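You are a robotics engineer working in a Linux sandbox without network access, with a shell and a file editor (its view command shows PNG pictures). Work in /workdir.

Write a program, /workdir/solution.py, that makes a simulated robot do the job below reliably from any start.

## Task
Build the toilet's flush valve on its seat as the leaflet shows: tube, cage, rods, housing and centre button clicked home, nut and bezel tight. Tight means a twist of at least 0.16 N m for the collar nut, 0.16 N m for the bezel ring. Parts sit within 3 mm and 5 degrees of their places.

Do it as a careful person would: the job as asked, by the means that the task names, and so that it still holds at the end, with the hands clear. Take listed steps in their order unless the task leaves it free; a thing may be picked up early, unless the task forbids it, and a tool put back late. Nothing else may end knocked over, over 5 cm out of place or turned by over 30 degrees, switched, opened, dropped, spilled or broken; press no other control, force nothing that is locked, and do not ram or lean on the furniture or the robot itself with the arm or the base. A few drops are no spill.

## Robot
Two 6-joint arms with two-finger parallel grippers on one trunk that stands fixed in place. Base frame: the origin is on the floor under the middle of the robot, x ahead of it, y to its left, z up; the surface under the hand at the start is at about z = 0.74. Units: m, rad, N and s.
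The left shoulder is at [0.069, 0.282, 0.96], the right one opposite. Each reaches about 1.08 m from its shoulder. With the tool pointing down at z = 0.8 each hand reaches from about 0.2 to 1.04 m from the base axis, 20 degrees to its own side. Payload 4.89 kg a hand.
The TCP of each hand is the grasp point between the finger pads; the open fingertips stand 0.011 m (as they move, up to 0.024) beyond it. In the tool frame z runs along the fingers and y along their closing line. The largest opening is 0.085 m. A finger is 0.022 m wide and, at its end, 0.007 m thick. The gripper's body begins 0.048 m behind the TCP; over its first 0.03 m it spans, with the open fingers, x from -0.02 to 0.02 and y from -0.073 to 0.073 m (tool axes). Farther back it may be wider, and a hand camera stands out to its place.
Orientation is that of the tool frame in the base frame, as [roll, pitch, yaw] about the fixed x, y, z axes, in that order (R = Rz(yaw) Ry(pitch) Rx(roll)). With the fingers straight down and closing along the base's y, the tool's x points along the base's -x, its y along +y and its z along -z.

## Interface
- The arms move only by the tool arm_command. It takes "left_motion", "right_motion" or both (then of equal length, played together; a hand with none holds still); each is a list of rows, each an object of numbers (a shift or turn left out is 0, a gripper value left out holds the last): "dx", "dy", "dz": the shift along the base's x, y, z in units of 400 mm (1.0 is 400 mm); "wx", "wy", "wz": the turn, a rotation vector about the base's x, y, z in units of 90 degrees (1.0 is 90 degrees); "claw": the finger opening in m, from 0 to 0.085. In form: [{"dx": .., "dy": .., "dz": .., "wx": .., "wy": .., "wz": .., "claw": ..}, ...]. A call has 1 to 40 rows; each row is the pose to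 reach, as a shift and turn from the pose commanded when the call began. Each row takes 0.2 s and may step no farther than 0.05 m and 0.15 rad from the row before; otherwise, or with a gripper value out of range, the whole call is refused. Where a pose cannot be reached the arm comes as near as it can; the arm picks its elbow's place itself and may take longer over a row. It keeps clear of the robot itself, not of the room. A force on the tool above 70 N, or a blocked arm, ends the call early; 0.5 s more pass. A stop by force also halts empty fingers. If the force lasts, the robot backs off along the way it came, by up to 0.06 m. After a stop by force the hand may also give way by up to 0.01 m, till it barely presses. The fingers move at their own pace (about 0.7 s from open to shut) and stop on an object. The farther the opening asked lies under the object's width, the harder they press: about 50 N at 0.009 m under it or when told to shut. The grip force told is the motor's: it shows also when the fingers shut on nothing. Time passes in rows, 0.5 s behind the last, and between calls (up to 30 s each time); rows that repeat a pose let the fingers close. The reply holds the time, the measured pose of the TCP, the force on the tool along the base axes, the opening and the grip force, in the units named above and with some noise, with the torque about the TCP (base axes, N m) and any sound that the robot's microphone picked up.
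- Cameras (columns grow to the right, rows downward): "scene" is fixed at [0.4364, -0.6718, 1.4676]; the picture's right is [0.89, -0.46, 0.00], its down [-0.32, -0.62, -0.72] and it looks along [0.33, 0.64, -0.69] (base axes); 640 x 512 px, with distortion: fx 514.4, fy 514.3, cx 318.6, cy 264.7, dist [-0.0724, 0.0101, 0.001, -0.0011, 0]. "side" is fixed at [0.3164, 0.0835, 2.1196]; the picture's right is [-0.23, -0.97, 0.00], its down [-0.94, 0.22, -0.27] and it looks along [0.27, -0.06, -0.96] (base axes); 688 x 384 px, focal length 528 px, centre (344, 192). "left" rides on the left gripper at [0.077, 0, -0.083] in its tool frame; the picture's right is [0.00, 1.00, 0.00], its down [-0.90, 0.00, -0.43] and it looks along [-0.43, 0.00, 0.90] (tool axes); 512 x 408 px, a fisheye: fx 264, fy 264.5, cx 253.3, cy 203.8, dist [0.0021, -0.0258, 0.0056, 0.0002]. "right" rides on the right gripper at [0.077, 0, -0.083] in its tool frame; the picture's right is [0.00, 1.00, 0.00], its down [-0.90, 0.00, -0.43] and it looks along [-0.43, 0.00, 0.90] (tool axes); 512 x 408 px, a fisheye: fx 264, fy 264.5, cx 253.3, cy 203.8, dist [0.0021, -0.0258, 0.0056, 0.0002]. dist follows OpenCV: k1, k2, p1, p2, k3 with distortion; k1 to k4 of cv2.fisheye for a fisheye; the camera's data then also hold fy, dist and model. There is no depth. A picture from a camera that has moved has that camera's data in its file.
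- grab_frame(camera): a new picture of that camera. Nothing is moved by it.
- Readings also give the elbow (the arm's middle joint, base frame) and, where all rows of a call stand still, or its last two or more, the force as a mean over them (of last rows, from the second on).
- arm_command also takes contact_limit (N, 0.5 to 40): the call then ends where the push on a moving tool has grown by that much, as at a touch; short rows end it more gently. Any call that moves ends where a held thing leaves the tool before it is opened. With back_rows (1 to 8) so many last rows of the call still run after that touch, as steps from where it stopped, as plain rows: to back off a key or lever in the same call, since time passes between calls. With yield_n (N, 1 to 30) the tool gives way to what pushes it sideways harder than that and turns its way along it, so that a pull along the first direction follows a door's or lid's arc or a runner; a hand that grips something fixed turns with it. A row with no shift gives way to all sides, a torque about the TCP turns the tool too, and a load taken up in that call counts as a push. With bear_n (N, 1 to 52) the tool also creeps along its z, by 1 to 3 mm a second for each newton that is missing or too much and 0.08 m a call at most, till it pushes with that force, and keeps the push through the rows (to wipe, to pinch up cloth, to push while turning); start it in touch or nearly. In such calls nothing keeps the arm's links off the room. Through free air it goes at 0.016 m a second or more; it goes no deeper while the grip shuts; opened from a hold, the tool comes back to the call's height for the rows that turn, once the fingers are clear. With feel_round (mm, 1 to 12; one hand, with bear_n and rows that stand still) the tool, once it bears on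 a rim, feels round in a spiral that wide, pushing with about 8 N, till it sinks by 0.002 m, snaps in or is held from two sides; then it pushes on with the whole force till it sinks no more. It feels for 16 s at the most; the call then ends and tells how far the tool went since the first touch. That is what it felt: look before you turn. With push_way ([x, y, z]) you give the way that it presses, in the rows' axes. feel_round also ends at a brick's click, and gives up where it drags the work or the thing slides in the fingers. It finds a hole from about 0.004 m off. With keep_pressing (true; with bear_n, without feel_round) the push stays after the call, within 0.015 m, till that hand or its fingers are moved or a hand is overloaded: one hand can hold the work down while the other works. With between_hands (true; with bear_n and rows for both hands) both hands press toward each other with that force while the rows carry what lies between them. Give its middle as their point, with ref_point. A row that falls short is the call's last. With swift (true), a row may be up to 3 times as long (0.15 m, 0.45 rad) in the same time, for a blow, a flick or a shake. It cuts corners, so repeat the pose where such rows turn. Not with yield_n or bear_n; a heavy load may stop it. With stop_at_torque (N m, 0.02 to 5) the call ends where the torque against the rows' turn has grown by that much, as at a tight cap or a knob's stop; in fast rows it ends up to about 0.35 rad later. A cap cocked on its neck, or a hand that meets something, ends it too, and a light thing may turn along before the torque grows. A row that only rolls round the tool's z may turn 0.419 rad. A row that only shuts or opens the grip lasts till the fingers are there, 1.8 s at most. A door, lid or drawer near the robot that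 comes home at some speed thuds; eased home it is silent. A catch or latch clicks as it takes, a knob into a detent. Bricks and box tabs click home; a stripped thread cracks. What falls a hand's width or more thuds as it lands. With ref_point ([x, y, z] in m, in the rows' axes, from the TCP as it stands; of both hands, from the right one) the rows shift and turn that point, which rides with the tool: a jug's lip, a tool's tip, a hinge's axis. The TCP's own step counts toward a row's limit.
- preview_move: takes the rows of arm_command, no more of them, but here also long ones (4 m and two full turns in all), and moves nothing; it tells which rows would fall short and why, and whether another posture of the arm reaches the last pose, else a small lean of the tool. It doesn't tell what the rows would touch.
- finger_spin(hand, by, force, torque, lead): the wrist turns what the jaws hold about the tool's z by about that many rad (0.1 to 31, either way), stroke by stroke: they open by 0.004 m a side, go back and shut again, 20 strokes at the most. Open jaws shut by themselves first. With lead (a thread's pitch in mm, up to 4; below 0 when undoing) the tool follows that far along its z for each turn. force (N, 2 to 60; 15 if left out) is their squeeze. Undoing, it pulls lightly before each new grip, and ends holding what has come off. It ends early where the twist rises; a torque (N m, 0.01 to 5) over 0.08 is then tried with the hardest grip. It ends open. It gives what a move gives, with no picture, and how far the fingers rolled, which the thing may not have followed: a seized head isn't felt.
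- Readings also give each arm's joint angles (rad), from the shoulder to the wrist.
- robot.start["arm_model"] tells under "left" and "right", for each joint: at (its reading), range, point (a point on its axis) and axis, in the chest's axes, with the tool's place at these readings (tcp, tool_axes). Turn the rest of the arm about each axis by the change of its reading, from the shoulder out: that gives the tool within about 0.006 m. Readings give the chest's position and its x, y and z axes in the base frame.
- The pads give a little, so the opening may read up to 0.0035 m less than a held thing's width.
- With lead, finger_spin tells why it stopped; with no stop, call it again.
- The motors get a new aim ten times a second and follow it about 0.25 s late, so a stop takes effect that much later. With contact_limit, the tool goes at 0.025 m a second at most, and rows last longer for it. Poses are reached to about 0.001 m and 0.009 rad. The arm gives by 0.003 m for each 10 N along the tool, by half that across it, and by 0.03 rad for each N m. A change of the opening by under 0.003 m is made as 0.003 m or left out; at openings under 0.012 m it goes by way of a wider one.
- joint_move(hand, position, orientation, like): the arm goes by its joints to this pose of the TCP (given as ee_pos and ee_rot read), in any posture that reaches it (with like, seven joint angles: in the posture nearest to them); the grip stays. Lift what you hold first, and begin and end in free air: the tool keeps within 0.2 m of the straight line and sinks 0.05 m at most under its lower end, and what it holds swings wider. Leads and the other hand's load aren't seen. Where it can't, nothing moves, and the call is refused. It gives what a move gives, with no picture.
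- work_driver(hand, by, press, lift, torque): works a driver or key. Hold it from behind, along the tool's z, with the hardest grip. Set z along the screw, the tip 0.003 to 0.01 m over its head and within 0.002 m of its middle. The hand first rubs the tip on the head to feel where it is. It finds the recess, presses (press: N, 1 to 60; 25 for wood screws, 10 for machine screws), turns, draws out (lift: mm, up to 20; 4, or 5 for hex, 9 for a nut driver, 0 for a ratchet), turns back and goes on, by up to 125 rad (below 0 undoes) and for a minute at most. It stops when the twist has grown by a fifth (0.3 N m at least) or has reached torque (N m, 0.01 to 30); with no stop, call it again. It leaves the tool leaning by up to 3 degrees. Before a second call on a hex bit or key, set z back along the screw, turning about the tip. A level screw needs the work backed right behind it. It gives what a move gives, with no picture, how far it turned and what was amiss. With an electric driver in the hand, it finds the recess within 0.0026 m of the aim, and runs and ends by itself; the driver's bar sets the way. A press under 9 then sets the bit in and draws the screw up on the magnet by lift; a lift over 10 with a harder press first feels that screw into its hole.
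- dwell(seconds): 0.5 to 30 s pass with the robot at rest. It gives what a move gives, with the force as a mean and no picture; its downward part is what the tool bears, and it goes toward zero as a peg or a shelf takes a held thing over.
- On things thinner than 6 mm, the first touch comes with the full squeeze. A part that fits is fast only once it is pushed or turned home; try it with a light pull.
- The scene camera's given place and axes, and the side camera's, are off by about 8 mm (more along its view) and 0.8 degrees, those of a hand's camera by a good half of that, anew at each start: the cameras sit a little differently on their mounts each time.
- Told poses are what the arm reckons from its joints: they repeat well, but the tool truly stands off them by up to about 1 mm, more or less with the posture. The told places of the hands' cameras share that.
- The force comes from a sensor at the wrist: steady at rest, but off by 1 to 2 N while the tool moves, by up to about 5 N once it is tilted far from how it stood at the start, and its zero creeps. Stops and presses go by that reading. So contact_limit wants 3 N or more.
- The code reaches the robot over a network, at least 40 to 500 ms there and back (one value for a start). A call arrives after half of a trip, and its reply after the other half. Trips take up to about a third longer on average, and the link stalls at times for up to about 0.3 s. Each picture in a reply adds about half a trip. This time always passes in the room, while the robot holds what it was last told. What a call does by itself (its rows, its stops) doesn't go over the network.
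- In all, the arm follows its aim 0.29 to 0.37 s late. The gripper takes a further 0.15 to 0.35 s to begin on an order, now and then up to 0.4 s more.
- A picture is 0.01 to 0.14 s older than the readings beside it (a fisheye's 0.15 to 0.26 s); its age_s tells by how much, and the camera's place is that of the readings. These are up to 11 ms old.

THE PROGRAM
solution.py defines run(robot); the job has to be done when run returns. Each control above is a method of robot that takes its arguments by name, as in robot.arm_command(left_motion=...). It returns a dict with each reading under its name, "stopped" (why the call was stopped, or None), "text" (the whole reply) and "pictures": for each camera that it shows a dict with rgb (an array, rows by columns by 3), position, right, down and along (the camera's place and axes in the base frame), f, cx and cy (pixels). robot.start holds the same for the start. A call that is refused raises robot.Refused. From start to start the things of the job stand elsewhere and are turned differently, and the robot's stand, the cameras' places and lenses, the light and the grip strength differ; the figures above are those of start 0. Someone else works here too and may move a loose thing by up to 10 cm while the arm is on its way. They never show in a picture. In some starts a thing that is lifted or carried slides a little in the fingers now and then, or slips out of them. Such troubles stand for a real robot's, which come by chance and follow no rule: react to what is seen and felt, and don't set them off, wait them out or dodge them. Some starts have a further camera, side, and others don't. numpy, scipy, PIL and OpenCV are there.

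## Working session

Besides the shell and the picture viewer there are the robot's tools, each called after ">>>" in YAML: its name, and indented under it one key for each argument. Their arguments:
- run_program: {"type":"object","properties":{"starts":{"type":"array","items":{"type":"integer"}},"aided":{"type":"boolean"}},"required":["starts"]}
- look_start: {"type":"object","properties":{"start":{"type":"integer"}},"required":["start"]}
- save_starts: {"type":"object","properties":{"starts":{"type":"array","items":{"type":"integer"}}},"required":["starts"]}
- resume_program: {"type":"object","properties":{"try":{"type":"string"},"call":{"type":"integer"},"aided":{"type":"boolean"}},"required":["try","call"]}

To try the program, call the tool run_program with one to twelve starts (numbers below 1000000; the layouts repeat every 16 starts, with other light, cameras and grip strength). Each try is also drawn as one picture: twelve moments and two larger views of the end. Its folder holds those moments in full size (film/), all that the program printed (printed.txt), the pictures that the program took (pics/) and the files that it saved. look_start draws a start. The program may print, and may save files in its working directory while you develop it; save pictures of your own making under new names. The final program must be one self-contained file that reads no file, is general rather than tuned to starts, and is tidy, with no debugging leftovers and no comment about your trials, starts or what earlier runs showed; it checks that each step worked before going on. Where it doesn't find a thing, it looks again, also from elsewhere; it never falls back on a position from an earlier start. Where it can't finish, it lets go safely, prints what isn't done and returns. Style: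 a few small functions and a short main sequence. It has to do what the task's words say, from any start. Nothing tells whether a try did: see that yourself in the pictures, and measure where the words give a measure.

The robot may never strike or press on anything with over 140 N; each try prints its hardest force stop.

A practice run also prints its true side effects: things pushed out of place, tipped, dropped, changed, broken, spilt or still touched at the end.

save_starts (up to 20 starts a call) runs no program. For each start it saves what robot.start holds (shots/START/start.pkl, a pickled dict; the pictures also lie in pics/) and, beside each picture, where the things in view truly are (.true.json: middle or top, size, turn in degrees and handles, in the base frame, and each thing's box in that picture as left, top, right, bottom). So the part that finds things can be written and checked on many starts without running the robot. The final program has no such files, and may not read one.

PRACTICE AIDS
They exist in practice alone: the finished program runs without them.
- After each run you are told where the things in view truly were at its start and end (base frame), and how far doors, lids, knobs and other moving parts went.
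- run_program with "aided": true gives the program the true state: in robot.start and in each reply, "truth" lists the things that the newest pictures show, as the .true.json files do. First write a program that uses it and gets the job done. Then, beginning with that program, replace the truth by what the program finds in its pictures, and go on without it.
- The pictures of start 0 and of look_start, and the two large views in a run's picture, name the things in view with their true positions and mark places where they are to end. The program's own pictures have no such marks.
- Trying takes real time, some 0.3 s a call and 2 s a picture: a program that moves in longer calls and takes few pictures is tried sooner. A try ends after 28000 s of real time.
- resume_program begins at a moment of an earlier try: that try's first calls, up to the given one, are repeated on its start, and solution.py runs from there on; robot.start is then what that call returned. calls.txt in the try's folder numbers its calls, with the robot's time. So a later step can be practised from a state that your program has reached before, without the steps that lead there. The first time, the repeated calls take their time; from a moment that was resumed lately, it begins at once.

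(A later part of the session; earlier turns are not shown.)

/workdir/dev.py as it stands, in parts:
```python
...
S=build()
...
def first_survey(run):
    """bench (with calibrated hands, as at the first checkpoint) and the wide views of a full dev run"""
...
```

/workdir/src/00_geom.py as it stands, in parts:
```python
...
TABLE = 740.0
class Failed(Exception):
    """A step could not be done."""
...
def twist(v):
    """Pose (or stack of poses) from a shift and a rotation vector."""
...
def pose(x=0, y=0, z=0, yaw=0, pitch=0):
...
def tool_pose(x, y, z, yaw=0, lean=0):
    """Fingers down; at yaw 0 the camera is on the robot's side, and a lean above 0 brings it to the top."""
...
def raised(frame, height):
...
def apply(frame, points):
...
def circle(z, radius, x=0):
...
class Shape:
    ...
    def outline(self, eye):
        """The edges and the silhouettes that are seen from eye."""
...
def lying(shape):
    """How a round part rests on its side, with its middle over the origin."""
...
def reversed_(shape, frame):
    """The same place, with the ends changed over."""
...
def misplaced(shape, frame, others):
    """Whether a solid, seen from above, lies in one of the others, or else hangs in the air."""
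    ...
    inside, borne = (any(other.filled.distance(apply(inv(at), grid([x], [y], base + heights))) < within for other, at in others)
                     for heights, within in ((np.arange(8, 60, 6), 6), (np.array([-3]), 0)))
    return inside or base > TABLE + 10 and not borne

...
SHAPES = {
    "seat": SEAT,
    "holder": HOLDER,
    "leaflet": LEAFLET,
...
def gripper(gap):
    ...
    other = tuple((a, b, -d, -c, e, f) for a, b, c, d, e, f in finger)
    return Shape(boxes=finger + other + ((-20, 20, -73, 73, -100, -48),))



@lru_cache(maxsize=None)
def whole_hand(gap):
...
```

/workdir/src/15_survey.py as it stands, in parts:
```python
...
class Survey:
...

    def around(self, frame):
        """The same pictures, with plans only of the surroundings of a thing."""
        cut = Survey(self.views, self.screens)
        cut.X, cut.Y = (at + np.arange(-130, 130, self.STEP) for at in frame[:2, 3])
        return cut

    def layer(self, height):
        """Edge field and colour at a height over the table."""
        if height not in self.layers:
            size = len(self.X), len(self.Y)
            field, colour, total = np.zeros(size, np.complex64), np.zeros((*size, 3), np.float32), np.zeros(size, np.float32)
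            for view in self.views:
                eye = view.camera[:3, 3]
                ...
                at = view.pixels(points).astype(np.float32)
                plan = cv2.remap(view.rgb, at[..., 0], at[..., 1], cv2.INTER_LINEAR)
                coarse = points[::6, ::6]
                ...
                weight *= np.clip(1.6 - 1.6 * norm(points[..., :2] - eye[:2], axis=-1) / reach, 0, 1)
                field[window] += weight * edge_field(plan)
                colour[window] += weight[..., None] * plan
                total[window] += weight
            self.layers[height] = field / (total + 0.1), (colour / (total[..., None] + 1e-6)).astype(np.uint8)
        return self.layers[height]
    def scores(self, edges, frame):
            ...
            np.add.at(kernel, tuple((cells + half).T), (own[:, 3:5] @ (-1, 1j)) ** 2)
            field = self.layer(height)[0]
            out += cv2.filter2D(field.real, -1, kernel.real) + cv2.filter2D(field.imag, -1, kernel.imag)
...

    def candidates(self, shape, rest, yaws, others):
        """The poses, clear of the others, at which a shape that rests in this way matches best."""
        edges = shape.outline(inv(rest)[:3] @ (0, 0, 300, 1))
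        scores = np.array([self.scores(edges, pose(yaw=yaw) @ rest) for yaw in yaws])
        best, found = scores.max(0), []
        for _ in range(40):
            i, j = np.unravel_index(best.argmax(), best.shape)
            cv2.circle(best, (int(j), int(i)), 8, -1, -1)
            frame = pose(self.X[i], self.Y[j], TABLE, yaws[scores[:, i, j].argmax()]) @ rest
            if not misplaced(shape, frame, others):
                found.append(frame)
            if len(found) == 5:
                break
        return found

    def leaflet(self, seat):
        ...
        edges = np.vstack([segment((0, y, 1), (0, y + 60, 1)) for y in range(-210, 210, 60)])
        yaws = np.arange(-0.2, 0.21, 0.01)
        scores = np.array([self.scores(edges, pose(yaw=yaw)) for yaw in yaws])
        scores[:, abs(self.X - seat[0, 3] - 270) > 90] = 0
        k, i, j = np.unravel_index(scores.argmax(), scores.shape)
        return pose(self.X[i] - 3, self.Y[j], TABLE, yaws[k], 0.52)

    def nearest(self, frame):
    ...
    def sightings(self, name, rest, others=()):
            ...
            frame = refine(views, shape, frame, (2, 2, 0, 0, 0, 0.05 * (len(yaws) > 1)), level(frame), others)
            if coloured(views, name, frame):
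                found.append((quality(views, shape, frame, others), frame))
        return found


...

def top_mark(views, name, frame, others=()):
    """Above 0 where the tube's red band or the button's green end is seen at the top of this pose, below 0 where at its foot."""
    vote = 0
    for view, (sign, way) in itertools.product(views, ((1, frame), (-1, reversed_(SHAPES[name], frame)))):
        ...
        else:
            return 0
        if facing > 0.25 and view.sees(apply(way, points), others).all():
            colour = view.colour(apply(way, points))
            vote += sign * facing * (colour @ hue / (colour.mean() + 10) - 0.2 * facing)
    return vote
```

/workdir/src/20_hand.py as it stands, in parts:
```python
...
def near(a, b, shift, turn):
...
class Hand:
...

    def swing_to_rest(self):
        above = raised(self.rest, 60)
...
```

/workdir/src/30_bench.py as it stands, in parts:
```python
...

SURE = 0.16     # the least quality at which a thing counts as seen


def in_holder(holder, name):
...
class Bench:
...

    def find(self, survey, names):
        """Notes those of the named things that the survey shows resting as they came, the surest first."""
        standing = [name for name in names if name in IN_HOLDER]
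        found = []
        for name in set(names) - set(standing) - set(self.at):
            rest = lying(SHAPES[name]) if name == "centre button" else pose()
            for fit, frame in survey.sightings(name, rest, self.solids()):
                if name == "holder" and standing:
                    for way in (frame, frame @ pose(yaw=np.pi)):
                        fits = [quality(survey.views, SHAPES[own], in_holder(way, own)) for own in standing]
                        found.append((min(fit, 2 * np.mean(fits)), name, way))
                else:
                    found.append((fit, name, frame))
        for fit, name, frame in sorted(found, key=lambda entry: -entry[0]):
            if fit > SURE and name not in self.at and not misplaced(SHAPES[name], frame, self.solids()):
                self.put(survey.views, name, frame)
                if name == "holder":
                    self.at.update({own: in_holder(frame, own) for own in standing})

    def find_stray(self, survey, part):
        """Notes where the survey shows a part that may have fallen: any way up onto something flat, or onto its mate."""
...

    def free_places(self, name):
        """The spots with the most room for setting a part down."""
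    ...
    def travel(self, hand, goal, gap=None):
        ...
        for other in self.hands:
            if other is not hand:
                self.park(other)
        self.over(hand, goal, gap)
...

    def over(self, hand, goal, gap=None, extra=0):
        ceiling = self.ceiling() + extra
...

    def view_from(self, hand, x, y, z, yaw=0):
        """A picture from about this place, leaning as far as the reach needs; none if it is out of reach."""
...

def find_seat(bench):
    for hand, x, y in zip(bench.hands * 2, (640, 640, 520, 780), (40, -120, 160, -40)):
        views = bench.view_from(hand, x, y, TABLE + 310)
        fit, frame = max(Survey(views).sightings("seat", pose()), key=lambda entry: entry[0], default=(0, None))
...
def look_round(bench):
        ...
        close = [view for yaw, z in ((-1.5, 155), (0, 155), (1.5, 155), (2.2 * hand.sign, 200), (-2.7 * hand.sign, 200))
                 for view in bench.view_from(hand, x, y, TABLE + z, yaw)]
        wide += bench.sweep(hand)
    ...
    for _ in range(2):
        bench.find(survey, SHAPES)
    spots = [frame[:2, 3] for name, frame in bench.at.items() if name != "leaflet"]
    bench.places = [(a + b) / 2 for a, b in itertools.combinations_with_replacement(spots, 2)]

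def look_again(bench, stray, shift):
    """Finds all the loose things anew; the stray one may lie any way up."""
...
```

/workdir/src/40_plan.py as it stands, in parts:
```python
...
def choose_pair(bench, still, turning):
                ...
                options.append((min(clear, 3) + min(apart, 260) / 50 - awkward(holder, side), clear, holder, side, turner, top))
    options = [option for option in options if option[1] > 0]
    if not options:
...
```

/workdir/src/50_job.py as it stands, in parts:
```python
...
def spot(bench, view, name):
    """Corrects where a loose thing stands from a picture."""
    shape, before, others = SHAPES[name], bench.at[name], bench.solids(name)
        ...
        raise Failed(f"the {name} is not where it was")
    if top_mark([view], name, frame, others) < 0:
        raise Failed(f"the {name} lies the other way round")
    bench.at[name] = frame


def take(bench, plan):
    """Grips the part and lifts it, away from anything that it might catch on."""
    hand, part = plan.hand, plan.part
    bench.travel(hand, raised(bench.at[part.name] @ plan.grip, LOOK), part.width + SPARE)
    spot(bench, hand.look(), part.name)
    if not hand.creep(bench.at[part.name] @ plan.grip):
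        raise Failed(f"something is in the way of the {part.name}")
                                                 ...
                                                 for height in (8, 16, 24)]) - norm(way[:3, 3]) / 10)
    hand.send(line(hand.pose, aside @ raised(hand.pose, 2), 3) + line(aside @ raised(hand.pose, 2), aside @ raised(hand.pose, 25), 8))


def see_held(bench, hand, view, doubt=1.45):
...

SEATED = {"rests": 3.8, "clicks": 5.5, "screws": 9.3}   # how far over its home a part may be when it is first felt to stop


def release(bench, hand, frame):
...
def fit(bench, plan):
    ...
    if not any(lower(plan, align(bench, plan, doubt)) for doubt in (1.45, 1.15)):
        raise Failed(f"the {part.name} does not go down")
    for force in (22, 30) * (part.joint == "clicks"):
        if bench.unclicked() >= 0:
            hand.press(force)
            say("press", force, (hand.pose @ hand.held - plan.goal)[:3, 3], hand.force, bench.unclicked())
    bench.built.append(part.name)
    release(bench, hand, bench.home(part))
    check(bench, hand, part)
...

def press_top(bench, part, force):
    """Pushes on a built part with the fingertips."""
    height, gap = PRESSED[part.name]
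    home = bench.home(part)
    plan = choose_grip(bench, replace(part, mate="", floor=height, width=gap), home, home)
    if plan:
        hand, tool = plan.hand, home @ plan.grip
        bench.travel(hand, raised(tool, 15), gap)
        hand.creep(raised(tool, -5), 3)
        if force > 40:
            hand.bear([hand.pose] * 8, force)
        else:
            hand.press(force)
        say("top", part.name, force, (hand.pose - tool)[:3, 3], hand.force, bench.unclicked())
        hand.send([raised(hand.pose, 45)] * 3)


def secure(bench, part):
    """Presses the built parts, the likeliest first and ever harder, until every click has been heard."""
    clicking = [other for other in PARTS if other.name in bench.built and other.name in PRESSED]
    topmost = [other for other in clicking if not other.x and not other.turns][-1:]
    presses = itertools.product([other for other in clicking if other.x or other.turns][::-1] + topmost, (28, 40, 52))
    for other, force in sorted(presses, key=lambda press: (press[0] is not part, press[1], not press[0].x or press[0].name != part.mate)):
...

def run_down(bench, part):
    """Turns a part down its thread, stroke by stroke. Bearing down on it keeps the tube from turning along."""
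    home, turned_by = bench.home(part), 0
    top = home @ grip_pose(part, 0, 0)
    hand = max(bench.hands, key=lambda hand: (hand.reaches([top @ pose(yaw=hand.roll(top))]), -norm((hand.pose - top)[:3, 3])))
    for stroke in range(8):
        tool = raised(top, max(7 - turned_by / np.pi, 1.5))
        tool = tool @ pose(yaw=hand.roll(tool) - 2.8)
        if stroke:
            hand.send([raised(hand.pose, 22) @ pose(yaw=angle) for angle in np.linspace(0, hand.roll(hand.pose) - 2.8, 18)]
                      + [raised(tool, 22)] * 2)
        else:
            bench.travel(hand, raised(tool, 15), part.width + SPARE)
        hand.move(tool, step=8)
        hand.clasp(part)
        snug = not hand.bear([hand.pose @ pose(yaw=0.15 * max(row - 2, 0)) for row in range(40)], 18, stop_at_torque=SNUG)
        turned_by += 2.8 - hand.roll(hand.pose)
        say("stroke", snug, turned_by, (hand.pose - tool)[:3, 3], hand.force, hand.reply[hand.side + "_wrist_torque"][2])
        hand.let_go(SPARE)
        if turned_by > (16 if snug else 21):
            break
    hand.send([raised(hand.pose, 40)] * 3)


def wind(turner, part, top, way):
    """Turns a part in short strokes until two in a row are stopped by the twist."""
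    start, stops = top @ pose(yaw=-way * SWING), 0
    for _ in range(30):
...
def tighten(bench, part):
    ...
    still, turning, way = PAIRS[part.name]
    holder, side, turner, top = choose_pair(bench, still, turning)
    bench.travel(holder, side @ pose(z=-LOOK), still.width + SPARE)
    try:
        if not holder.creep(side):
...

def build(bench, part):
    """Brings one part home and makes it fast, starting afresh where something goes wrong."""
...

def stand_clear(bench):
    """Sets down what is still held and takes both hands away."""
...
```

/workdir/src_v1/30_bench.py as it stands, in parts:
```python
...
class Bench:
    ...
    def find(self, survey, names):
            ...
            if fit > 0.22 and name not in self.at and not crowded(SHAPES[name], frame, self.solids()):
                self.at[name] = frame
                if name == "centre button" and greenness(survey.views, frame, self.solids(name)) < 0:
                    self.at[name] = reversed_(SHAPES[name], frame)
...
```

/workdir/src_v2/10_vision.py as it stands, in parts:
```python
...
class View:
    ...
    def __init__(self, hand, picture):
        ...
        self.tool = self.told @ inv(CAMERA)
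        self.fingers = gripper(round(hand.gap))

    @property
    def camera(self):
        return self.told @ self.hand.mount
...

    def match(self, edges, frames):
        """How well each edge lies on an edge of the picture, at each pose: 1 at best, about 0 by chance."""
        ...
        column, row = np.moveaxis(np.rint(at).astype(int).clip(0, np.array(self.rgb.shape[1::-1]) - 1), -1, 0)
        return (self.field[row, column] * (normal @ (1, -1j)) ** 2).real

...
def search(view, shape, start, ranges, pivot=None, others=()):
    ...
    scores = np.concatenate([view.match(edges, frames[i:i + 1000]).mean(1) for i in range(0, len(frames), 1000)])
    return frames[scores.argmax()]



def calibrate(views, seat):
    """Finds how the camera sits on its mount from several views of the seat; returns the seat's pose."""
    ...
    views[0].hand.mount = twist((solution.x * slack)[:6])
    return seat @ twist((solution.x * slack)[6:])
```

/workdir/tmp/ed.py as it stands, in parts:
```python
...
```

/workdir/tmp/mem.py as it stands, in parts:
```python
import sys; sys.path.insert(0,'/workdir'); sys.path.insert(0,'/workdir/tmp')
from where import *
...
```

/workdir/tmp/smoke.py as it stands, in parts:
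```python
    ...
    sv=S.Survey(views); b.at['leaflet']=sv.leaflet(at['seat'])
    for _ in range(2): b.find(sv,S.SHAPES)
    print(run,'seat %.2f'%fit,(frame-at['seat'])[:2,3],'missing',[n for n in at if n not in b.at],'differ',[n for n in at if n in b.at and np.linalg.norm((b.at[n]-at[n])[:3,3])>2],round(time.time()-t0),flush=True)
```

```bash
cd /workdir && cp -r src src_v3 && cat > tmp/e1.py <<'E'
import sys; sys.path.insert(0,'/workdir/tmp')
from ed import *
edit('src/10_vision.py',
("""        self.fingers = gripper(round(hand.gap))

""","""        self.fingers = gripper(round(hand.gap))
        self.heeded = np.ones(self.rgb.shape[:2], np.uint8)

"""),
("""    def match(self, edges, frames):""",
'''    def overlook(self, solids):
        """From now on, takes no heed of the edges that these known things account for."""
        for shape, frame in solids:
            at, normal = self.trace(self.outline(shape, frame), frame)
            along = 5 * normal[:, ::-1] * (1, -1)
            cv2.polylines(self.heeded, np.rint(np.stack([at - along, at + along], 1)).astype(np.int32), False, 0, 4)

    def match(self, edges, frames):'''),
("return (self.field[row, column] * (normal @ (1, -1j)) ** 2).real",
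 "return self.heeded[row, column] * (self.field[row, column] * (normal @ (1, -1j)) ** 2).real"),
("""    return frames[scores.argmax()]



""","""    return frames[scores.argmax()]


"""),
("    return seat @ twist((solution.x * slack)[6:])\n","    return seat @ twist((solution.x * slack)[6:])\n\n"))
edit('src/00_geom.py',("""(-20, 20, -73, 73, -100, -48),))



""","""(-20, 20, -73, 73, -100, -48),))


"""))
edit('src/15_survey.py',
('"""Edge field and colour at a height over the table."""','"""The edge field at a height over the table."""'),
("""            size = len(self.X), len(self.Y)
            field, colour, total = np.zeros(size, np.complex64), np.zeros((*size, 3), np.float32), np.zeros(size, np.float32)
""","""            field, total = (np.zeros((len(self.X), len(self.Y)), kind) for kind in (np.complex64, np.float32))
"""),
("plan = cv2.remap(view.rgb, at[..., 0], at[..., 1], cv2.INTER_LINEAR)",
 "plan, heeded = (cv2.remap(image, at[..., 0], at[..., 1], cv2.INTER_LINEAR) for image in (view.rgb, view.heeded))"),
("""                field[window] += weight * edge_field(plan)
                colour[window] += weight[..., None] * plan
""","""                field[window] += weight * heeded * edge_field(plan)
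"""),
("field / (total + 0.1), (colour / (total[..., None] + 1e-6)).astype(np.uint8)","field / (total + 0.1)"),
("self.layer(height)[0]","self.layer(height)"),
('''    def candidates(self, shape, rest, yaws, others):''',
'''    def best_scores(self, edges, rest, yaws):
        """At every place of the table, the best match among these turns, and its turn."""
        best, turns = np.zeros((2, len(self.X), len(self.Y)), np.float32)
        for yaw in yaws:
            scores = self.scores(edges, pose(yaw=yaw) @ rest)
            best, turns = np.maximum(best, scores), np.where(scores > best, np.float32(yaw), turns)
        return best, turns

    def candidates(self, shape, rest, yaws, others):'''),
("""        edges = shape.outline(inv(rest)[:3] @ (0, 0, 300, 1))
        scores = np.array([self.scores(edges, pose(yaw=yaw) @ rest) for yaw in yaws])
        best, found = scores.max(0), []
""","""        best, turns = self.best_scores(shape.outline(inv(rest)[:3] @ (0, 0, 300, 1)), rest, yaws)
        found = []
"""),
("yaws[scores[:, i, j].argmax()]) @ rest","turns[i, j]) @ rest"),
("""        yaws = np.arange(-0.2, 0.21, 0.01)
        scores = np.array([self.scores(edges, pose(yaw=yaw)) for yaw in yaws])
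        scores[:, abs(self.X - seat[0, 3] - 270) > 90] = 0
        k, i, j = np.unravel_index(scores.argmax(), scores.shape)
        return pose(self.X[i] - 3, self.Y[j], TABLE, yaws[k], 0.52)
""","""        best, turns = self.best_scores(edges, pose(), np.arange(-0.2, 0.21, 0.01))
        best[abs(self.X - seat[0, 3] - 270) > 90] = 0
        i, j = np.unravel_index(best.argmax(), best.shape)
        return pose(self.X[i] - 3, self.Y[j], TABLE, turns[i, j], 0.52)
"""))
E
python tmp/e1.py
cat > tmp/cases.py <<'E'
"""drop cases of run 030: sweep file, part, true middle if known"""
import sys; sys.path.insert(0,'/workdir'); sys.path.insert(0,'/workdir/tmp')
from where import *
import re
def cases():
    out=[]
    for d in sorted(glob.glob('/workdir/runs/030_*')):
        L=open(d+'/log.txt').read().split('\n')
        for i,l in enumerate(L):
            m=re.search(r'Trying again: the (.*) (was dropped|slipped)',l)
            if not m: continue
            rest=L[i+1:i+12]; st=[x for x in rest if '] stray' in x]
            if not st: continue
            call=int(re.match(r'\[(\d+)',st[0])[1]); sp=[x for x in rest if ' spot ' in x]; frame=None
            bad=[x for x in rest if 'Trying again' in x and ('not ' in x or 'cannot' in x)]
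            if sp and not bad: frame=pickle.load(open(d+'/notes/%03d.pkl'%int(re.search(r'#(\d+)',sp[0])[1]),'rb'))['items'][0][1]
            out.append((f'{d}/sweep_{call}.pkl',m[1],frame))
    return out
if __name__=='__main__':
    for k,(f,n,fr) in enumerate(cases()): print(k,f[-22:],n,None if fr is None else (round(fr[2,2]),np.round(fr[:3,3]).astype(int).tolist()))
E
python tmp/cases.py; python tmp/mem.py runs/030_start45/sweep_83.pkl "seal disc"
```

```text
0 _start32/sweep_123.pkl ring float (1, [744, 336, 740])
1 _start32/sweep_206.pkl second rod (0, [771, 86, 746])
2 _start32/sweep_300.pkl small float (0, [784, 268, 754])
3 _start32/sweep_332.pkl small float (0, [702, 311, 754])
4 _start32/sweep_376.pkl small float (1, [832, 92, 740])
5 _start32/sweep_491.pkl button housing (1, [905, -248, 740])
6 _start32/sweep_586.pkl bezel ring (1, [941, -40, 740])
7 0_start33/sweep_83.pkl seal disc (1, [470, 305, 740])
8 _start33/sweep_227.pkl slider weight (1, [470, 400, 740])
9 _start33/sweep_304.pkl top bridge (1, [397, 96, 740])
10 _start33/sweep_450.pkl ring button None
11 0_start34/sweep_97.pkl overflow tube (1, [628, 316, 746])
12 _start34/sweep_146.pkl ring float (1, [505, 48, 740])
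13 _start34/sweep_221.pkl first rod None
14 _start34/sweep_320.pkl slider weight (1, [452, 307, 740])
15 _start34/sweep_372.pkl stop collar None
16 _start35/sweep_122.pkl ring float (1, [685, 280, 740])
17 _start35/sweep_212.pkl second rod None
18 _start35/sweep_284.pkl second rod None
19 _start35/sweep_408.pkl small float (0, [685, 203, 754])
20 _start35/sweep_576.pkl button housing (1, [842, 368, 740])
21 _start35/sweep_658.pkl bezel ring (-1, [577, -152, 753])
22 0_start36/sweep_83.pkl seal disc None
23 _start36/sweep_240.pkl slider weight (1, [508, 354, 740])
24 _start36/sweep_316.pkl top bridge None
25 0_start37/sweep_97.pkl overflow tube (0, [537, 89, 754])
26 _start37/sweep_181.pkl first rod (0, [583, 39, 746])
27 _start37/sweep_264.pkl stop collar (1, [696, 345, 740])
28 _start37/sweep_355.pkl collar nut (1, [506, 45, 740])
29 0_start40/sweep_97.pkl overflow tube (1, [574, 108, 774])
30 _start40/sweep_187.pkl first rod (0, [455, 219, 746])
31 _start40/sweep_304.pkl stop collar (1, [522, 256, 740])
32 _start40/sweep_380.pkl collar nut (1, [710, 58, 740])
33 _start41/sweep_114.pkl ring float None
34 _start41/sweep_224.pkl second rod None
35 0_start42/sweep_83.pkl seal disc (1, [620, -99, 784])
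36 _start42/sweep_213.pkl slider weight None
37 0_start43/sweep_82.pkl seal disc (1, [658, 168, 740])
38 _start43/sweep_128.pkl overflow tube (1, [558, 88, 740])
39 _start43/sweep_221.pkl first rod (1, [539, 196, 746])
40 _start43/sweep_299.pkl stop collar (1, [421, 141, 740])
41 _start43/sweep_345.pkl small float (1, [788, 24, 740])
42 _start43/sweep_407.pkl collar nut (1, [628, -251, 740])
43 _start43/sweep_553.pkl centre button (1, [524, -179, 740])
44 _start44/sweep_115.pkl ring float (1, [536, -157, 740])
45 _start44/sweep_201.pkl second rod None
base 162
find 270 19 442 800 27.175429105758667
stray 317 38 96.40458035469055
```

```bash
cd /workdir && f(){ echo == $1; sed -n "/^\[$2\] stray/,\$p" runs/030_start$1/log.txt | grep -v -E "CHECKPOINT|'seat'|mate" | sed -e 's/array//g' -e 's/  */ /g' | cut -c1-150 | head -$3; }; f 34 221 7; f 35 212 30; f 36 83 7; f 41 114 7
```

```text
== 34
[221] stray first rod [(0.26, -1, ([613., 81., 857.])), (0.26, 0, ([704., 137., 746.])), (0.26, 0, ([682., -52., 780.])), (0.25, 0, ([651., 337., 768.
[221] first rod left lean 2.54 slide 0 to [ -1. 0. 0. 523.83 170.48 745.9 ]
[224] #28 spot first rod fit=0.07 moved=[ 2.28 0.25 -0. ]
[224] PRINT Trying again: the first rod is not where it was.
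[249] stray first rod [(0.24, 0, ([699., 67., 746.])), (0.23, 0, ([ 396., -333., 746.])), (0.22, 0, ([649., 338., 768.])), (0.22, 0, ([562., -3., 780.
[249] first rod left lean 0.9 slide 0 to valve cage
[252] #29 spot first rod fit=0.6 moved=[ 0.28 -0.19 -0. ]
== 35
[212] stray second rod [(0.33, 0, ([685., 264., 746.])), (0.33, 0, ([739., 306., 746.])), (0.27, 0, ([ 446., -330., 746.])), (0.24, 0, ([612., 97., 78
[212] second rod left lean 1.35 slide 0 to valve cage
[216] #33 spot second rod fit=0.36 moved=[-0.62 -0.6 -0. ]
[219] PRINT Trying again: the second rod was not gripped.
[245] stray second rod [(0.38, 0, ([743., 301., 746.])), (0.28, 0, ([643., 21., 780.])), (0.23, 0, ([612., 98., 780.])), (0.23, 0, ([811., 403., 768.]
[245] second rod right lean 1.1 slide 0 to valve cage
[247] #34 spot second rod fit=0.54 moved=[ 0.71 0.48 -0. ]
[253] #35 held second rod fit=[0.43 0.44] moved=[-0.05 0.39 0.45] tilt=[-2. 9. 0.]
[255] #37 held second rod fit=[0.52 0.47] moved=[-0.01 0.12 0.11] tilt=[-2. 1. -0.]
[257] down [-0.33 -0.2 0.88] [0. 1.9 3.1]
[258] >> heard: snap, pop
[258] PRINT Trying again: the second rod slipped out of the fingers.
[284] stray second rod [(0.3, 0, ([382., 677., 746.])), (0.29, 0, ([451., 677., 746.])), (0.25, 0, ([807., 401., 768.])), (0.24, 0, ([614., 131., 780.
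[284] second rod left lean 1.35 slide 0 to valve cage
[288] #39 spot second rod fit=0.18 moved=[6.7 5.71 0. ]
[288] PRINT Trying again: the second rod is not where it was.
[314] stray second rod [(0.32, 1, ([670., 63., 859.])), (0.3, 0, ([446., 30., 746.])), (0.3, 1, ([670., 63., 858.])), (0.29, 0, ([ 446., -331., 746.])
[314] second rod right lean 0.0 slide 0 to valve cage
[316] #40 spot second rod fit=0.32 moved=[-1.04 0.12 -0. ]
[321] #41 held second rod fit=[0.32 0.28] moved=[-1.19 0.55 0.02] tilt=[ 0. -17. 0.]
[323] #43 held second rod fit=[0.31 0.33] moved=[-0.14 -0. -0.13] tilt=[ 1. -3. 0.]
[325] down [1.26 0.1 7.13] [0.6 0.8 1.8]
[326] [669.3 56.8 931.8] F [0.3 1.9 3.1] gap 11.9 37.1 the right tool went since the first touch: [-0.001, -0.0002, -0.0056] | stopped in row 5 (right
[327] down [0.59 0.11 1.13] [0.1 1.1 3.2]
[328] press 22 [ 1.39 -1.97 1.24] [0.8 1.8 4.6] 0
[329] press 30 [ 1.41 -1.98 -4.55] [-1.2 -2.3 29.3] 0
[332] #45 check second rod fit=0.51 moved=[ 0.98 -0.01 1.4 ]
[335] top second rod 28 [ 1.06 -0.4 1.14] [0.2 0.5 5.2] 1
[339] top second rod 40 [ 1.36 -0.7 1.14] [-0.7 0.4 6.3] 1
[343] top second rod 52 [ 2.16 -0.7 -0.46] [-4.1 -6.1 52.5] 1
== 36
[83] stray seal disc [(0.73, 1, ([775., 129., 740.])), (0.28, -1, ([770., 128., 764.])), (0.21, -1, ([772., 139., 764.])), (0.17, -1, ([784., 130., 76
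[83] seal disc left lean 0.0 slide 0 to seat
[86] #2 spot seal disc fit=0.71 moved=[-0.33 0.01 0.02]
[89] PRINT Trying again: the seal disc was not gripped.
[114] stray seal disc [(0.74, 1, ([821., 43., 740.])), (0.31, -1, ([817., 42., 764.])), (0.27, 0, ([659., 391., 794.])), (0.25, 0, ([629., -45., 806.]
[114] seal disc left lean 0.0 slide 0 to seat
[117] #3 spot seal disc fit=0.73 moved=[-0.32 0.12 0.02]
== 41
[114] stray ring float [(0.25, 0, ([704., 11., 802.])), (0.18, 0, ([ 719., -142., 802.])), (0.18, 0, ([ 684., -142., 802.]))]
[114] ring float left lean 0.6 slide 0 to [ 0. 0. 1. 581.44 -465.53 740. ]
[117] #14 spot ring float fit=0.28 moved=[-11.27 -0.06 0. ]
[117] PRINT Trying again: the ring float is not where it was.
[142] stray ring float [(0.75, 1, ([764., 152., 740.])), (0.33, 0, ([ 725., -137., 802.])), (0.32, 0, ([ 694., -136., 802.])), (0.31, 0, ([ 710., -136
[142] ring float left lean 1.0 slide 0 to overflow tube
[145] #15 spot ring float fit=0.57 moved=[0.82 0.7 0.04]
```

```bash
cd /workdir && for f in runs/027*/replies.txt runs/030*/replies.txt; do awk '/^===/{g=($3=="grab_frame")} g&&/heard/{print FILENAME, $0}' $f; done | head; cat > tmp/e2.py <<'E'
import sys; sys.path.insert(0,'/workdir/tmp')
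from ed import *
edit('src/00_geom.py',("((np.arange(8, 60, 6), 6), (np.array([-3]), 0))","((np.arange(8, 60, 6), 3), (np.array([-3]), 0))"))
edit('src/15_survey.py',
("""            cv2.circle(best, (int(j), int(i)), 8, -1, -1)
""","""            if len(found) == 5 or best[i, j] < 0.03:
                break
            cv2.circle(best, (int(j), int(i)), 8, -1, -1)
"""),
("""                found.append(frame)
            if len(found) == 5:
                break
""","""                found.append(frame)
"""),
("""            if coloured(views, name, frame):
                found.append((quality(views, shape, frame, others), frame))
""","""            if coloured(views, name, frame):
                ends = reversed_(shape, frame) if top_mark(views, name, frame, others) < 0 else frame
                found.append((quality(views, shape, frame, others), ends))
"""))
edit('src/20_hand.py',
("""    def swing_to_rest(self):""",
'''    def back_off(self):
        """Draws back along the fingers in one stride, which also ends any push."""
        self.send([raised(self.pose, 4) @ pose(z=-42)] * 3)

    def swing_to_rest(self):'''))
between('src/30_bench.py',"    def find_stray(self","    def free_places",'')
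edit('src/30_bench.py',
("SURE = 0.16     # the least quality at which a thing counts as seen\n",
 "SURE = 0.16     # the least quality at which a thing counts as seen\nPLAIN = 0.42    # and the least at which it needs no closer look\n"),
("                self.put(survey.views, name, frame)\n","                self.at[name] = frame\n"),
("""            if other is not hand:
                self.park(other)""","""            if other is not hand or not (hand.load or self.way(hand, goal)):
                self.park(other)"""))
between('src/30_bench.py',"    def over(self","    def view_from",'''    def way(self, hand, goal, extra=0):
        load = [apply(hand.held, hand.load.shape.hull)] if hand.load else []
        return hand.route(hand.pose, goal, self.ceiling() + extra, self.solids(), load, 0)

    def over(self, hand, goal, gap=None, extra=0):
        for _ in range(2):
            frames = self.way(hand, goal, extra)
            if frames is None:
                break
            clear = 1 + np.argmax([frame[2, 3] > self.ceiling() + extra + 20 for frame in frames])
            dev_drop(hand, frames)
            arrived = hand.send(frames + [goal] * 2, gap, clear) and near(hand.pose, goal, 15, 0.1)
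            if norm(hand.force) > 15 or re.search("force|blocked", str(hand.reply["stopped"])):
                hand.back_off()
                break
            if arrived:
                return
        raise Failed(f"the {hand.side} hand did not get where it had to")

''')
between('src/30_bench.py',"def look_again(",None,'''def strays(bench, views, part):
    """Where the pictures may show a part that has fallen, any way up onto something flat or onto its mate; the likeliest first."""
    name, shape, others = part.name, part.shape, bench.solids()
    for view in views:
        view.overlook(bench.solids("leaflet"))
    survey = Survey(views, bench.solids("seat", "holder", "leaflet"))
    rests = [pose(), lying(shape), reversed_(shape, pose())][:1 + min(len(shape.rings), 2)]
    floors = [(survey, 0)] + [(survey.around(bench.at[own]), SHAPES[own].boxes[0][5]) for own in ("seat", "holder") if own in bench.at]
    found = [sighting for (plan, height), rest in itertools.product(floors, rests)
             for sighting in plan.sightings(name, raised(rest, height), others)]
    guesses = [raised(bench.home(part), height) for height in np.arange(0, part.way + 1, 1.5)]
    if name in IN_HOLDER and "holder" in bench.at:
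        guesses += [in_holder(bench.at["holder"] @ pose(yaw=yaw), name) for yaw in (0, np.pi)]
    found += [(1.3 * quality(survey.nearest(frame), shape, frame, others), frame) for frame in guesses]
    found = [(fit * 0.6 ** sum(own == name and norm((miss - frame)[:3, 2:] * (30, 1)) < 15 for own, miss in bench.misses), frame)
             for fit, frame in found]
    say("stray", name, [(round(float(fit), 2), round(frame[2, 2]), np.round(frame[:3, 3])) for fit, frame in sorted(found, key=lambda entry: -entry[0])[:4]])
    return sorted(found, key=lambda entry: -entry[0])


def look_about(bench, shape, frame):
    """Pictures of a thing from three sides, each from as near as there is room."""
    x, y, z = apply(frame, shape.hull).mean(0)
    hand, views = bench.hands[int(y < bench.at["seat"][1, 3])], []
    solids = bench.solids() + [(shape, frame)]
    for yaw in (-1.3, 0, 1.3):
        for height, lean in itertools.product((110, 170, 240), (0, -0.3)):
            goal = tool_pose(x, y, z + height, yaw, lean)
            if merit(hand, goal, 85, solids, bench.ceiling()) >= AMPLE:
                views += bench.view_from(hand, goal)
                break
    return views


def look_again(bench, stray, shift):
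    """Finds all the loose things anew. The stray one may lie any way up: its likeliest places get a closer look."""
    views = [view for hand in bench.hands for view in bench.sweep(hand, shift)]
    dump("sweep", bench, views)
    bench.at = {name: frame for name, frame in bench.at.items() if name in ("seat", "leaflet", *bench.built)}
    bench.find(Survey(views, bench.solids("seat", "leaflet")), set(SHAPES) - {stray.name, *bench.built})
    rough = strays(bench, views, stray)
    found = [(fit, frame) for fit, frame in rough if fit > PLAIN]
    for _ in range(3):
        if rough and not any(fit > PLAIN for fit, _ in found):
            place = rough[0][1]
            close = look_about(bench, stray.shape, place)
            dump("close", bench, close)
            found += strays(bench, close, stray) if close else rough[:1]
            rough = [(fit, frame) for fit, frame in rough if norm((frame - place)[:2, 3]) > 60]
    fit, frame = max(found, key=lambda entry: entry[0], default=(0, None))
    if fit > SURE:
        bench.at[stray.name] = frame
''')
between('src/30_bench.py',"    def view_from(","def find_seat",'''    def view_from(self, hand, place):
        """A picture from about this pose of the tool, leaning as far as the reach needs; none if it is out of reach."""
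        for lean in (0, -0.15, -0.3, -0.45):
            goal = place @ pose(pitch=lean)
            if hand.reaches([goal]):
                with suppress(Failed):
                    self.travel(hand, goal, 85)
                    return [hand.look()]
        return []

    def sweep(self, hand, shift=0):
        """Pictures of this hand's half of the table."""
        x, y = self.at["seat"][:2, 3] + shift
        height = max(TABLE + 260, self.ceiling() + 15)
        return [view for dx, dy in ((-80, 130), (50, 130), (190, 130), (190, 380), (50, 380), (-80, 380))
                for view in self.view_from(hand, tool_pose(x + dx, y + hand.sign * dy, height))]


''')
edit('src/30_bench.py',
("bench.view_from(hand, x, y, TABLE + 310)","bench.view_from(hand, tool_pose(x, y, TABLE + 310))"),
("bench.view_from(hand, x, y, TABLE + z, yaw)","bench.view_from(hand, tool_pose(x, y, TABLE + z, yaw))"),
("""    for _ in range(2):
        bench.find(survey, SHAPES)
""","""    bench.find(survey, SHAPES)
"""))
between('src/30_bench.py',"    def find(self","    def free_places",'''    def find(self, survey, names):
        """Notes those of the named things that the survey shows resting as they came, the surest first, in two rounds."""
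        standing = [name for name in names if name in IN_HOLDER]
        for _ in range(2):
            found = [(fit, name, frame) for name in sorted(set(names) - set(standing) - set(self.at))
                     for fit, frame in self.sightings(survey, name, standing)]
            for fit, name, frame in sorted(found, key=lambda entry: -entry[0]):
                if fit > SURE and name not in self.at and not misplaced(SHAPES[name], frame, self.solids()):
                    self.at[name] = frame
                    self.at.update({own: in_holder(frame, own) for own in standing if name == "holder"})

    def sightings(self, survey, name, standing):
        """Where a thing may rest as it came; the parts standing in the holder tell which way round that is."""
        found = survey.sightings(name, lying(SHAPES[name]) if name == "centre button" else pose(), self.solids())
        if name != "holder" or not standing:
            return found
        return [(min(fit, 2 * np.mean([quality(survey.views, SHAPES[own], in_holder(way, own)) for own in standing])), way)
                for fit, frame in found for way in (frame, frame @ pose(yaw=np.pi))]

''')
between('src/40_plan.py',"    options = [option for option in options if option[1] > 0]",None,'''    for _, clear, holder, side, turner, top in sorted(options, key=lambda option: -option[0]):
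        if clear > 0 and holder.route(holder.rest, side @ pose(z=-LOOK), ceiling, bench.solids(), []):
            say("pair", clear, holder.side, side[:3, 2], round(side[2, 0]))
            return holder, side, turner, top
    raise Failed(f"the {still.name} cannot be held")
''')
edit('src/50_job.py',
("""        raise Failed(f"the {part.name} does not go down")
""","""        raise Failed(f"the {part.name} does not go down")
    if part.name == "collar nut" and (hand.pose @ hand.held - plan.goal)[2, 3] < 3.5:
        print("The collar nut slides past its thread: turning it over.")
        hand.held = reversed_(part.shape, hand.held)
        return set_down(bench, hand, reversed_(part.shape, hand.source))
"""),
("release(bench, hand, bench.home(part))","release(bench, hand, raised(bench.home(part), THREAD * (part.joint == \"screws\")))"),
("""is first felt to stop
""","""is first felt to stop
THREAD = 7      # how far a screwed part runs down, at 2 mm a turn
"""))
between('src/50_job.py',"def press_top(","def secure(",'''def press_top(bench, part, force):
    """Pushes on a built part with the fingertips, which come in along their own line, under whatever overhangs it."""
    height, gap = PRESSED[part.name]
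    home = bench.home(part)
    plan = choose_grip(bench, replace(part, mate="", floor=height, width=gap), home, home)
    if not plan:
        return
    hand, tool = plan.hand, home @ plan.grip
    bench.travel(hand, raised(tool, 6) @ pose(z=-LOOK), gap)
    if hand.creep(raised(tool, 6), 5):
        hand.creep(raised(tool, -10), 3)
        if force > 40:
            hand.bear([hand.pose] * 8, force)
        else:
            hand.press(force)
    else:
        hand.shunned.append(tool)
    say("top", part.name, force, (hand.pose - tool)[:3, 3], hand.force, bench.unclicked())
    hand.back_off()


''')
between('src/50_job.py',"def run_down(","def wind(",'''def run_down(bench, part):
    """Turns a part down its thread, stroke by stroke. Bearing down on it keeps the tube from turning along."""
    home = bench.home(part)
    top, height = home @ grip_pose(part, 0, 0), (bench.at[part.name] - home)[2, 3]
    hand = max(bench.hands, key=lambda hand: (hand.reaches([top @ pose(yaw=hand.roll(top))]), -norm((hand.pose - top)[:3, 3])))
    for stroke in range(8):
        tool = raised(top, max(height, 1.5))
        tool = tool @ pose(yaw=hand.roll(tool) - 2.8)
        if stroke:
            hand.send([raised(hand.pose, 22) @ pose(yaw=angle) for angle in np.linspace(0, hand.roll(hand.pose) - 2.8, 18)]
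                      + [raised(tool, 22)] * 2)
        else:
            bench.travel(hand, raised(tool, 15), part.width + SPARE)
        hand.move(tool, step=8)
        hand.clasp(part)
        snug = not hand.bear([hand.pose @ pose(yaw=0.15 * max(row - 2, 0)) for row in range(40)], 18, stop_at_torque=SNUG)
        height -= (2.8 - hand.roll(hand.pose)) / np.pi
        bench.at[part.name] = raised(home, max(height, 0))
        say("stroke", snug, height, (hand.pose - tool)[:3, 3], hand.force, hand.reply[hand.side + "_wrist_torque"][2])
        hand.let_go(SPARE)
        if height < (1.9 if snug else 0.3):
            break
    hand.back_off()
    bench.at[part.name] = home


''')
edit('src/50_job.py',
("""    holder, side, turner, top = choose_pair(bench, still, turning)
""","""    holder, side, turner, top = choose_pair(bench, still, turning)
    holder.shunned.append(side)
"""))
between('src/50_job.py',"def build(","def stand_clear",'''def bring_home(bench, part):
    for _ in range(6):
        carry(bench, part)
        if part.name in bench.built:
            return
    raise Failed(f"the {part.name} does not come to lie handy")


def build(bench, part):
    """Brings one part home and makes it fast, taking up a step afresh where it goes wrong."""
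    steps = [bring_home] + [run_down, tighten] * (part.joint == "screws") + [secure]
    for attempt in range(9):
        try:
            put_back(bench)
            if attempt and part.name not in bench.built:
                checkpoint(bench, "trouble", quiet=True)
                look_again(bench, part, 25 * (attempt % 3 - 1))
                checkpoint(bench, "looked again", quiet=True)
            while steps:
                steps[0](bench, part)
                steps.pop(0)
            return
        except Failed as trouble:
            print(f"Trying again: {trouble}.")
            DEV["fails"] += 1
            if DEV["fails"] > DEV.get("most", 8): raise
    raise Failed(f"the {part.name} could not be fitted")


''')
E
python tmp/e2.py; ./build.sh tmp/none.py; (python tmp/smoke.py 027_start16 027_start17 027_start18 027_start19 027_start20 027_start21 & python tmp/smoke.py 027_start22 027_start23 027_start26 027_start29 027_start30 027_start31; wait)
```

```text
027_start16 seat 0.64 [3.16 3.04] missing [] differ [] 29
027_start22 seat 0.45 [ 1.97 -1.42] missing [] differ [] 29
027_start23 seat 0.55 [-0.87  4.99] missing [] differ [] 29
027_start17 seat 0.51 [ 2.27 -6.8 ] missing [] differ ['centre button'] 30
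027_start26 seat 0.43 [4.04 5.47] missing [] differ [] 29
027_start18 seat 0.60 [-2.5   2.14] missing [] differ [] 29
027_start29 seat 0.71 [-2.92 -9.08] missing [] differ [] 28
027_start19 seat 0.47 [-0.49 -3.06] missing [] differ [] 29
027_start30 seat 0.65 [-2.36 -5.23] missing [] differ [] 29
027_start20 seat 0.58 [-3.07 -2.55] missing [] differ [] 29
027_start31 seat 0.47 [-2.18 -1.88] missing [] differ [] 28
027_start21 seat 0.70 [-0.56 -0.74] missing [] differ [] 28
```

```bash
cd /workdir && grep -E "centre button|Trying" runs/027_start17/log.txt | cut -c1-140 | head; cat > tmp/t17.py <<'E'
import sys; sys.path.insert(0,'/workdir')
from dev import *
np.set_printoptions(suppress=True,precision=2,linewidth=200)
for run in sys.argv[1:]:
    b,st,views=first_survey(run); at=st['at']; sv=S.Survey(views); n='centre button'
    oth=[(S.SHAPES[k],f) for k,f in at.items() if k!=n]
    f=sorted(sv.sightings(n,S.lying(S.SHAPES[n]),oth[:2]),key=lambda e:-e[0])[:2]
    print(run,at[n][:3,2:].T.ravel(),[(round(q,2),p[:3,2:].T.ravel()) for q,p in f],'vote all %.2f near %.2f'%(S.top_mark(views,n,at[n],oth),S.top_mark(sv.nearest(at[n]),n,at[n],oth)))
E
python tmp/t17.py 027_start17
```

```text
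[316] CHECKPOINT before centre button
[316] centre button right lean 1.35 slide 0 to ring button
[319] #79 spot centre button fit=0.48 moved=[-0.07  0.69 -0.01]
[325] #80 held centre button fit=[0.57 0.58] moved=[-0.34  0.65  1.02] tilt=[-0. 14. -0.]
[327] #82 held centre button fit=[0.59 0.44] moved=[-0.28 -0.09  0.25] tilt=[-0.  3. -0.]
[333] #84 check centre button fit=0.59 moved=[ 0.09  0.28 -1.59]
027_start17 [  0.91  -0.42  -0.   382.39 -33.25 750.  ] [(np.float64(0.5), array([ -0.91,   0.41,   0.  , 416.67, -48.8 , 750.  ])), (np.float64(0.38), array([  0.68,   0.73,   0.  , 519.39, -56.31, 750.  ]))] vote all 0.08 near 0.00
```

```bash
cd /workdir && cat > tmp/e3.py <<'E'
import sys; sys.path.insert(0,'/workdir/tmp')
from ed import *
edit('src/15_survey.py',
("""                ends = reversed_(shape, frame) if top_mark(views, name, frame, others) < 0 else frame
                found.append((quality(views, shape, frame, others), ends))
""","""                found.append((quality(views, shape, frame, others), as_marked(self.views, name, frame, others)))
"""),
('''def top_mark(views, name, frame, others=()):
    """Above 0 where the tube's red band or the button's green end is seen at the top of this pose, below 0 where at its foot."""
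''','''def as_marked(views, name, frame, others):
    """The pose, with its ends changed over if the tube's red band or the button's green end is seen at its foot."""
'''),
("""        else:
            return 0
""","""        else:
            break
"""),
("    return vote\n","    return frame if vote >= 0 else reversed_(SHAPES[name], frame)\n"))
edit('src/50_job.py',
('''    """Corrects where a loose thing stands from a picture."""''','''    """Corrects where a loose thing stands from a picture; tells whether it is the way round that was thought."""'''),
("""    if top_mark([view], name, frame, others) < 0:
        raise Failed(f"the {name} lies the other way round")
    bench.at[name] = frame
""","""    bench.at[name] = as_marked([view], name, frame, others)
    return bench.at[name] is frame
"""),
("""    spot(bench, hand.look(), part.name)
""","""    if not spot(bench, hand.look(), part.name):
        return False
"""),
('''    """Grips the part and lifts it, away from anything that it might catch on."""''','''    """Grips the part and lifts it, away from anything that it might catch on; tells whether the plan still held."""'''),
("aside @ raised(hand.pose, 25), 8))\n","aside @ raised(hand.pose, 25), 8))\n    return True\n"),
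("""        take(bench, plan)
        if plan.part.mate:""","""        if not take(bench, plan):
            return
        if plan.part.mate:"""))
E
python tmp/e3.py; grep -n top_mark src/*.py; cat > tmp/ev.py <<'E'
import sys; sys.path.insert(0,'/workdir'); sys.path.insert(0,'/workdir/tmp')
from cases import *
S.say=lambda *a:None
C=cases(); TR={10:(420,-231,762),24:(868,58,761),45:(699,132,794),34:(735,-172,746),13:(699,100,746),17:(715,283,746),18:(670,63,900),22:(775,129,752)}
for k in map(int,sys.argv[1:]):
    f,n,fr=C[k]; b,views=load_sweep(f); part=S.PART[n]; b.at.pop(n,None); t=time.time()
    mid=lambda f:(f@S.pose(z=part.shape.height/2))[:3,3]
    tr=mid(fr) if fr is not None else np.array(TR.get(k,(0,0,0)))
    r=S.strays(b,views,part); tol=6 if fr is not None else 35
    good=[(q,p) for q,p in r if np.linalg.norm(mid(p)-tr)<tol]; far=[(q,p) for q,p in r if np.linalg.norm(mid(p)-tr)>45]
    sh=lambda L:' '.join('%.2f(%d %s)'%(q,round(p[2,2]),np.round(mid(p)).astype(int).tolist()) for q,p in L)
    print(k,n,'TRUE',sh(good[:1]),'FAR',sh(far[:2]),round(time.time()-t),flush=True)
E
(timeout 560 python tmp/ev.py 1 10 13 15 17 18 26 30 & timeout 560 python tmp/ev.py 34 36 45 39 35 21 2 43; wait)
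```

```text
34 second rod TRUE 0.30(0 [725, -188, 746]) FAR 0.44(0 [461, -604, 746]) 0.31(0 [475, -604, 746]) 20
1 second rod TRUE 0.30(0 [739, 113, 746]) FAR 0.20(0 [813, 154, 768]) 0.17(0 [689, 34, 780]) 20
36 slider weight TRUE  FAR 0.02(1 [620, -137, 952]) 0.01(1 [620, -137, 950]) 15
45 second rod TRUE 0.16(0 [710, 132, 768]) FAR 0.25(0 [446, 21, 746]) 0.22(0 [446, 401, 746]) 20
10 ring button TRUE 0.22(-1 [419, -233, 754]) FAR 0.16(-1 [284, 659, 754]) 0.15(1 [283, 662, 754]) 49
39 first rod TRUE 0.33(1 [539, 196, 787]) FAR 0.28(0 [345, -529, 746]) 0.25(0 [345, -442, 746]) 19
13 first rod TRUE 0.16(0 [702, 109, 746]) FAR 0.21(0 [396, 80, 746]) 0.20(0 [396, 240, 746]) 20
15 stop collar TRUE  FAR 0.26(0 [623, 246, 773]) 0.19(0 [625, 265, 773]) 14
17 second rod TRUE 0.33(0 [718, 289, 746]) FAR 0.27(0 [446, -372, 746]) 0.24(0 [446, -289, 746]) 20
18 second rod TRUE 0.06(1 [670, 63, 900]) FAR 0.30(0 [424, 677, 746]) 0.29(0 [410, 677, 746]) 20
35 seal disc TRUE 0.49(1 [620, -100, 796]) FAR 0.11(-1 [714, 202, 774]) 0.10(-1 [666, -30, 786]) 78
26 first rod TRUE 0.33(0 [590, 81, 746]) FAR 0.24(0 [396, 69, 746]) 0.23(0 [396, -146, 746]) 19
30 first rod TRUE 0.36(0 [487, 245, 746]) FAR 0.23(0 [296, -239, 746]) 0.21(0 [296, -75, 746]) 20
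21 bezel ring TRUE 0.44(-1 [578, -153, 746]) FAR 0.14(0 [428, 552, 768]) 0.14(-1 [711, 170, 780]) 45
2 small float TRUE 0.54(0 [768, 276, 754]) FAR 0.03(1 [720, -13, 912]) 0.02(1 [720, -13, 911]) 16
43 centre button TRUE 0.81(1 [524, -180, 759]) FAR 0.40(0 [286, 520, 750]) 0.36(0 [333, -592, 750]) 20
```

```bash
cd /workdir && cat > tmp/e4.py <<'E'
import sys; sys.path.insert(0,'/workdir/tmp')
from ed import *
edit('src/15_survey.py',
("def around(self, frame):","def around(self, frame, behind=130, ahead=130, beside=130):"),
("""        cut.X, cut.Y = (at + np.arange(-130, 130, self.STEP) for at in frame[:2, 3])
""","""        cut.X = self.X[(frame[0, 3] - behind < self.X) & (self.X < frame[0, 3] + ahead)]
        cut.Y = self.Y[abs(self.Y - frame[1, 3]) < beside]
"""),
("""        best, turns = self.best_scores(shape.outline(""","""        if min(len(self.X), len(self.Y)) < 16:
            return []
        best, turns = self.best_scores(shape.outline("""))
edit('src/30_bench.py',
("""    floors = [(survey, 0)] + [(survey.around(bench.at[own]), SHAPES[own].boxes[0][5]) for own in ("seat", "holder") if own in bench.at]
""","""    floors = [(survey.around(bench.at["seat"], *TABLE_TOP), 0)]
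    floors += [(survey.around(bench.at[own]), SHAPES[own].boxes[0][5]) for own in ("seat", "holder") if own in bench.at]
"""),
("PLAIN = 0.42 ","TABLE_TOP = (216, 320, 530)     # how far it reaches from the seat, short of its edges: behind, ahead and beside\nPLAIN = 0.42 "))
s=open('/workdir/src/30_bench.py').read()
L=s.split('\n'); i=[k for k,l in enumerate(L) if l.startswith('TABLE_TOP')][0]; L[i],L[i+1]=L[i+1],L[i]; open('/workdir/src/30_bench.py','w').write('\n'.join(L))
E
python tmp/e4.py; (timeout 560 python tmp/ev.py 1 10 13 15 17 18 26 30 25 29 & timeout 560 python tmp/ev.py 34 36 45 39 43 33 11 38 3 9 19; wait)
```

```text
1 second rod TRUE 0.30(0 [739, 113, 746]) FAR 0.20(0 [813, 154, 768]) 0.17(0 [679, -1, 780]) 16
34 second rod TRUE 0.30(0 [725, -188, 746]) FAR 0.17(0 [745, 34, 780]) 0.14(0 [680, 197, 768]) 16
36 slider weight TRUE  FAR 0.02(1 [620, -137, 952]) 0.01(1 [620, -137, 950]) 13
45 second rod TRUE 0.17(0 [708, 130, 768]) FAR 0.18(0 [621, -149, 780]) 0.15(0 [892, 8, 746]) 16
10 ring button TRUE 0.22(-1 [419, -233, 754]) FAR 0.12(0 [613, 18, 796]) 0.12(1 [580, 483, 776]) 43
39 first rod TRUE 0.33(1 [539, 196, 787]) FAR 0.22(0 [836, 66, 746]) 0.19(0 [595, -103, 780]) 17
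13 first rod TRUE 0.23(0 [693, 124, 746]) FAR 0.17(0 [658, -53, 780]) 0.15(0 [646, -53, 780]) 17
43 centre button TRUE 0.81(1 [524, -180, 759]) FAR 0.40(0 [545, 295, 772]) 0.33(0 [588, -126, 784]) 20
15 stop collar TRUE  FAR 0.25(0 [628, 339, 773]) 0.24(0 [624, 254, 773]) 11
33 ring float TRUE  FAR 0.76(1 [765, 152, 755]) 0.16(1 [778, 152, 755]) 21
17 second rod TRUE 0.33(0 [718, 289, 746]) FAR 0.25(0 [788, 433, 768]) 0.18(0 [788, 406, 768]) 16
18 second rod TRUE 0.06(1 [670, 63, 900]) FAR 0.21(0 [788, 405, 768]) 0.19(0 [788, 392, 768]) 16
26 first rod TRUE 0.33(0 [590, 81, 746]) FAR 0.16(0 [636, 34, 780]) 0.16(0 [658, 34, 780]) 16
11 overflow tube TRUE 0.50(1 [629, 316, 830]) FAR 0.18(0 [417, 438, 754]) 0.15(0 [562, -11, 788]) 34
30 first rod TRUE 0.36(0 [487, 245, 746]) FAR 0.16(0 [555, 134, 780]) 0.15(0 [567, 134, 780]) 16
38 overflow tube TRUE 0.61(1 [558, 88, 824]) FAR 0.11(0 [621, 88, 754]) 0.10(0 [841, 24, 754]) 33
3 small float TRUE 0.57(0 [717, 315, 754]) FAR 0.01(1 [720, -13, 947]) 0.01(1 [720, -13, 956]) 13
25 overflow tube TRUE 0.51(0 [520, 172, 754]) FAR 0.10(0 [625, -131, 788]) 0.09(0 [626, 27, 788]) 32
9 top bridge TRUE 0.86(1 [396, 96, 745]) FAR 0.02(1 [570, 100, 946]) 0.02(1 [570, 100, 949]) 3
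19 small float TRUE 0.48(0 [701, 205, 754]) FAR 0.02(1 [670, 137, 943]) 0.02(1 [670, 137, 941]) 12
29 overflow tube TRUE 0.44(1 [575, 108, 858]) FAR 0.10(-1 [705, 247, 846]) 0.10(0 [573, 39, 788]) 29
```

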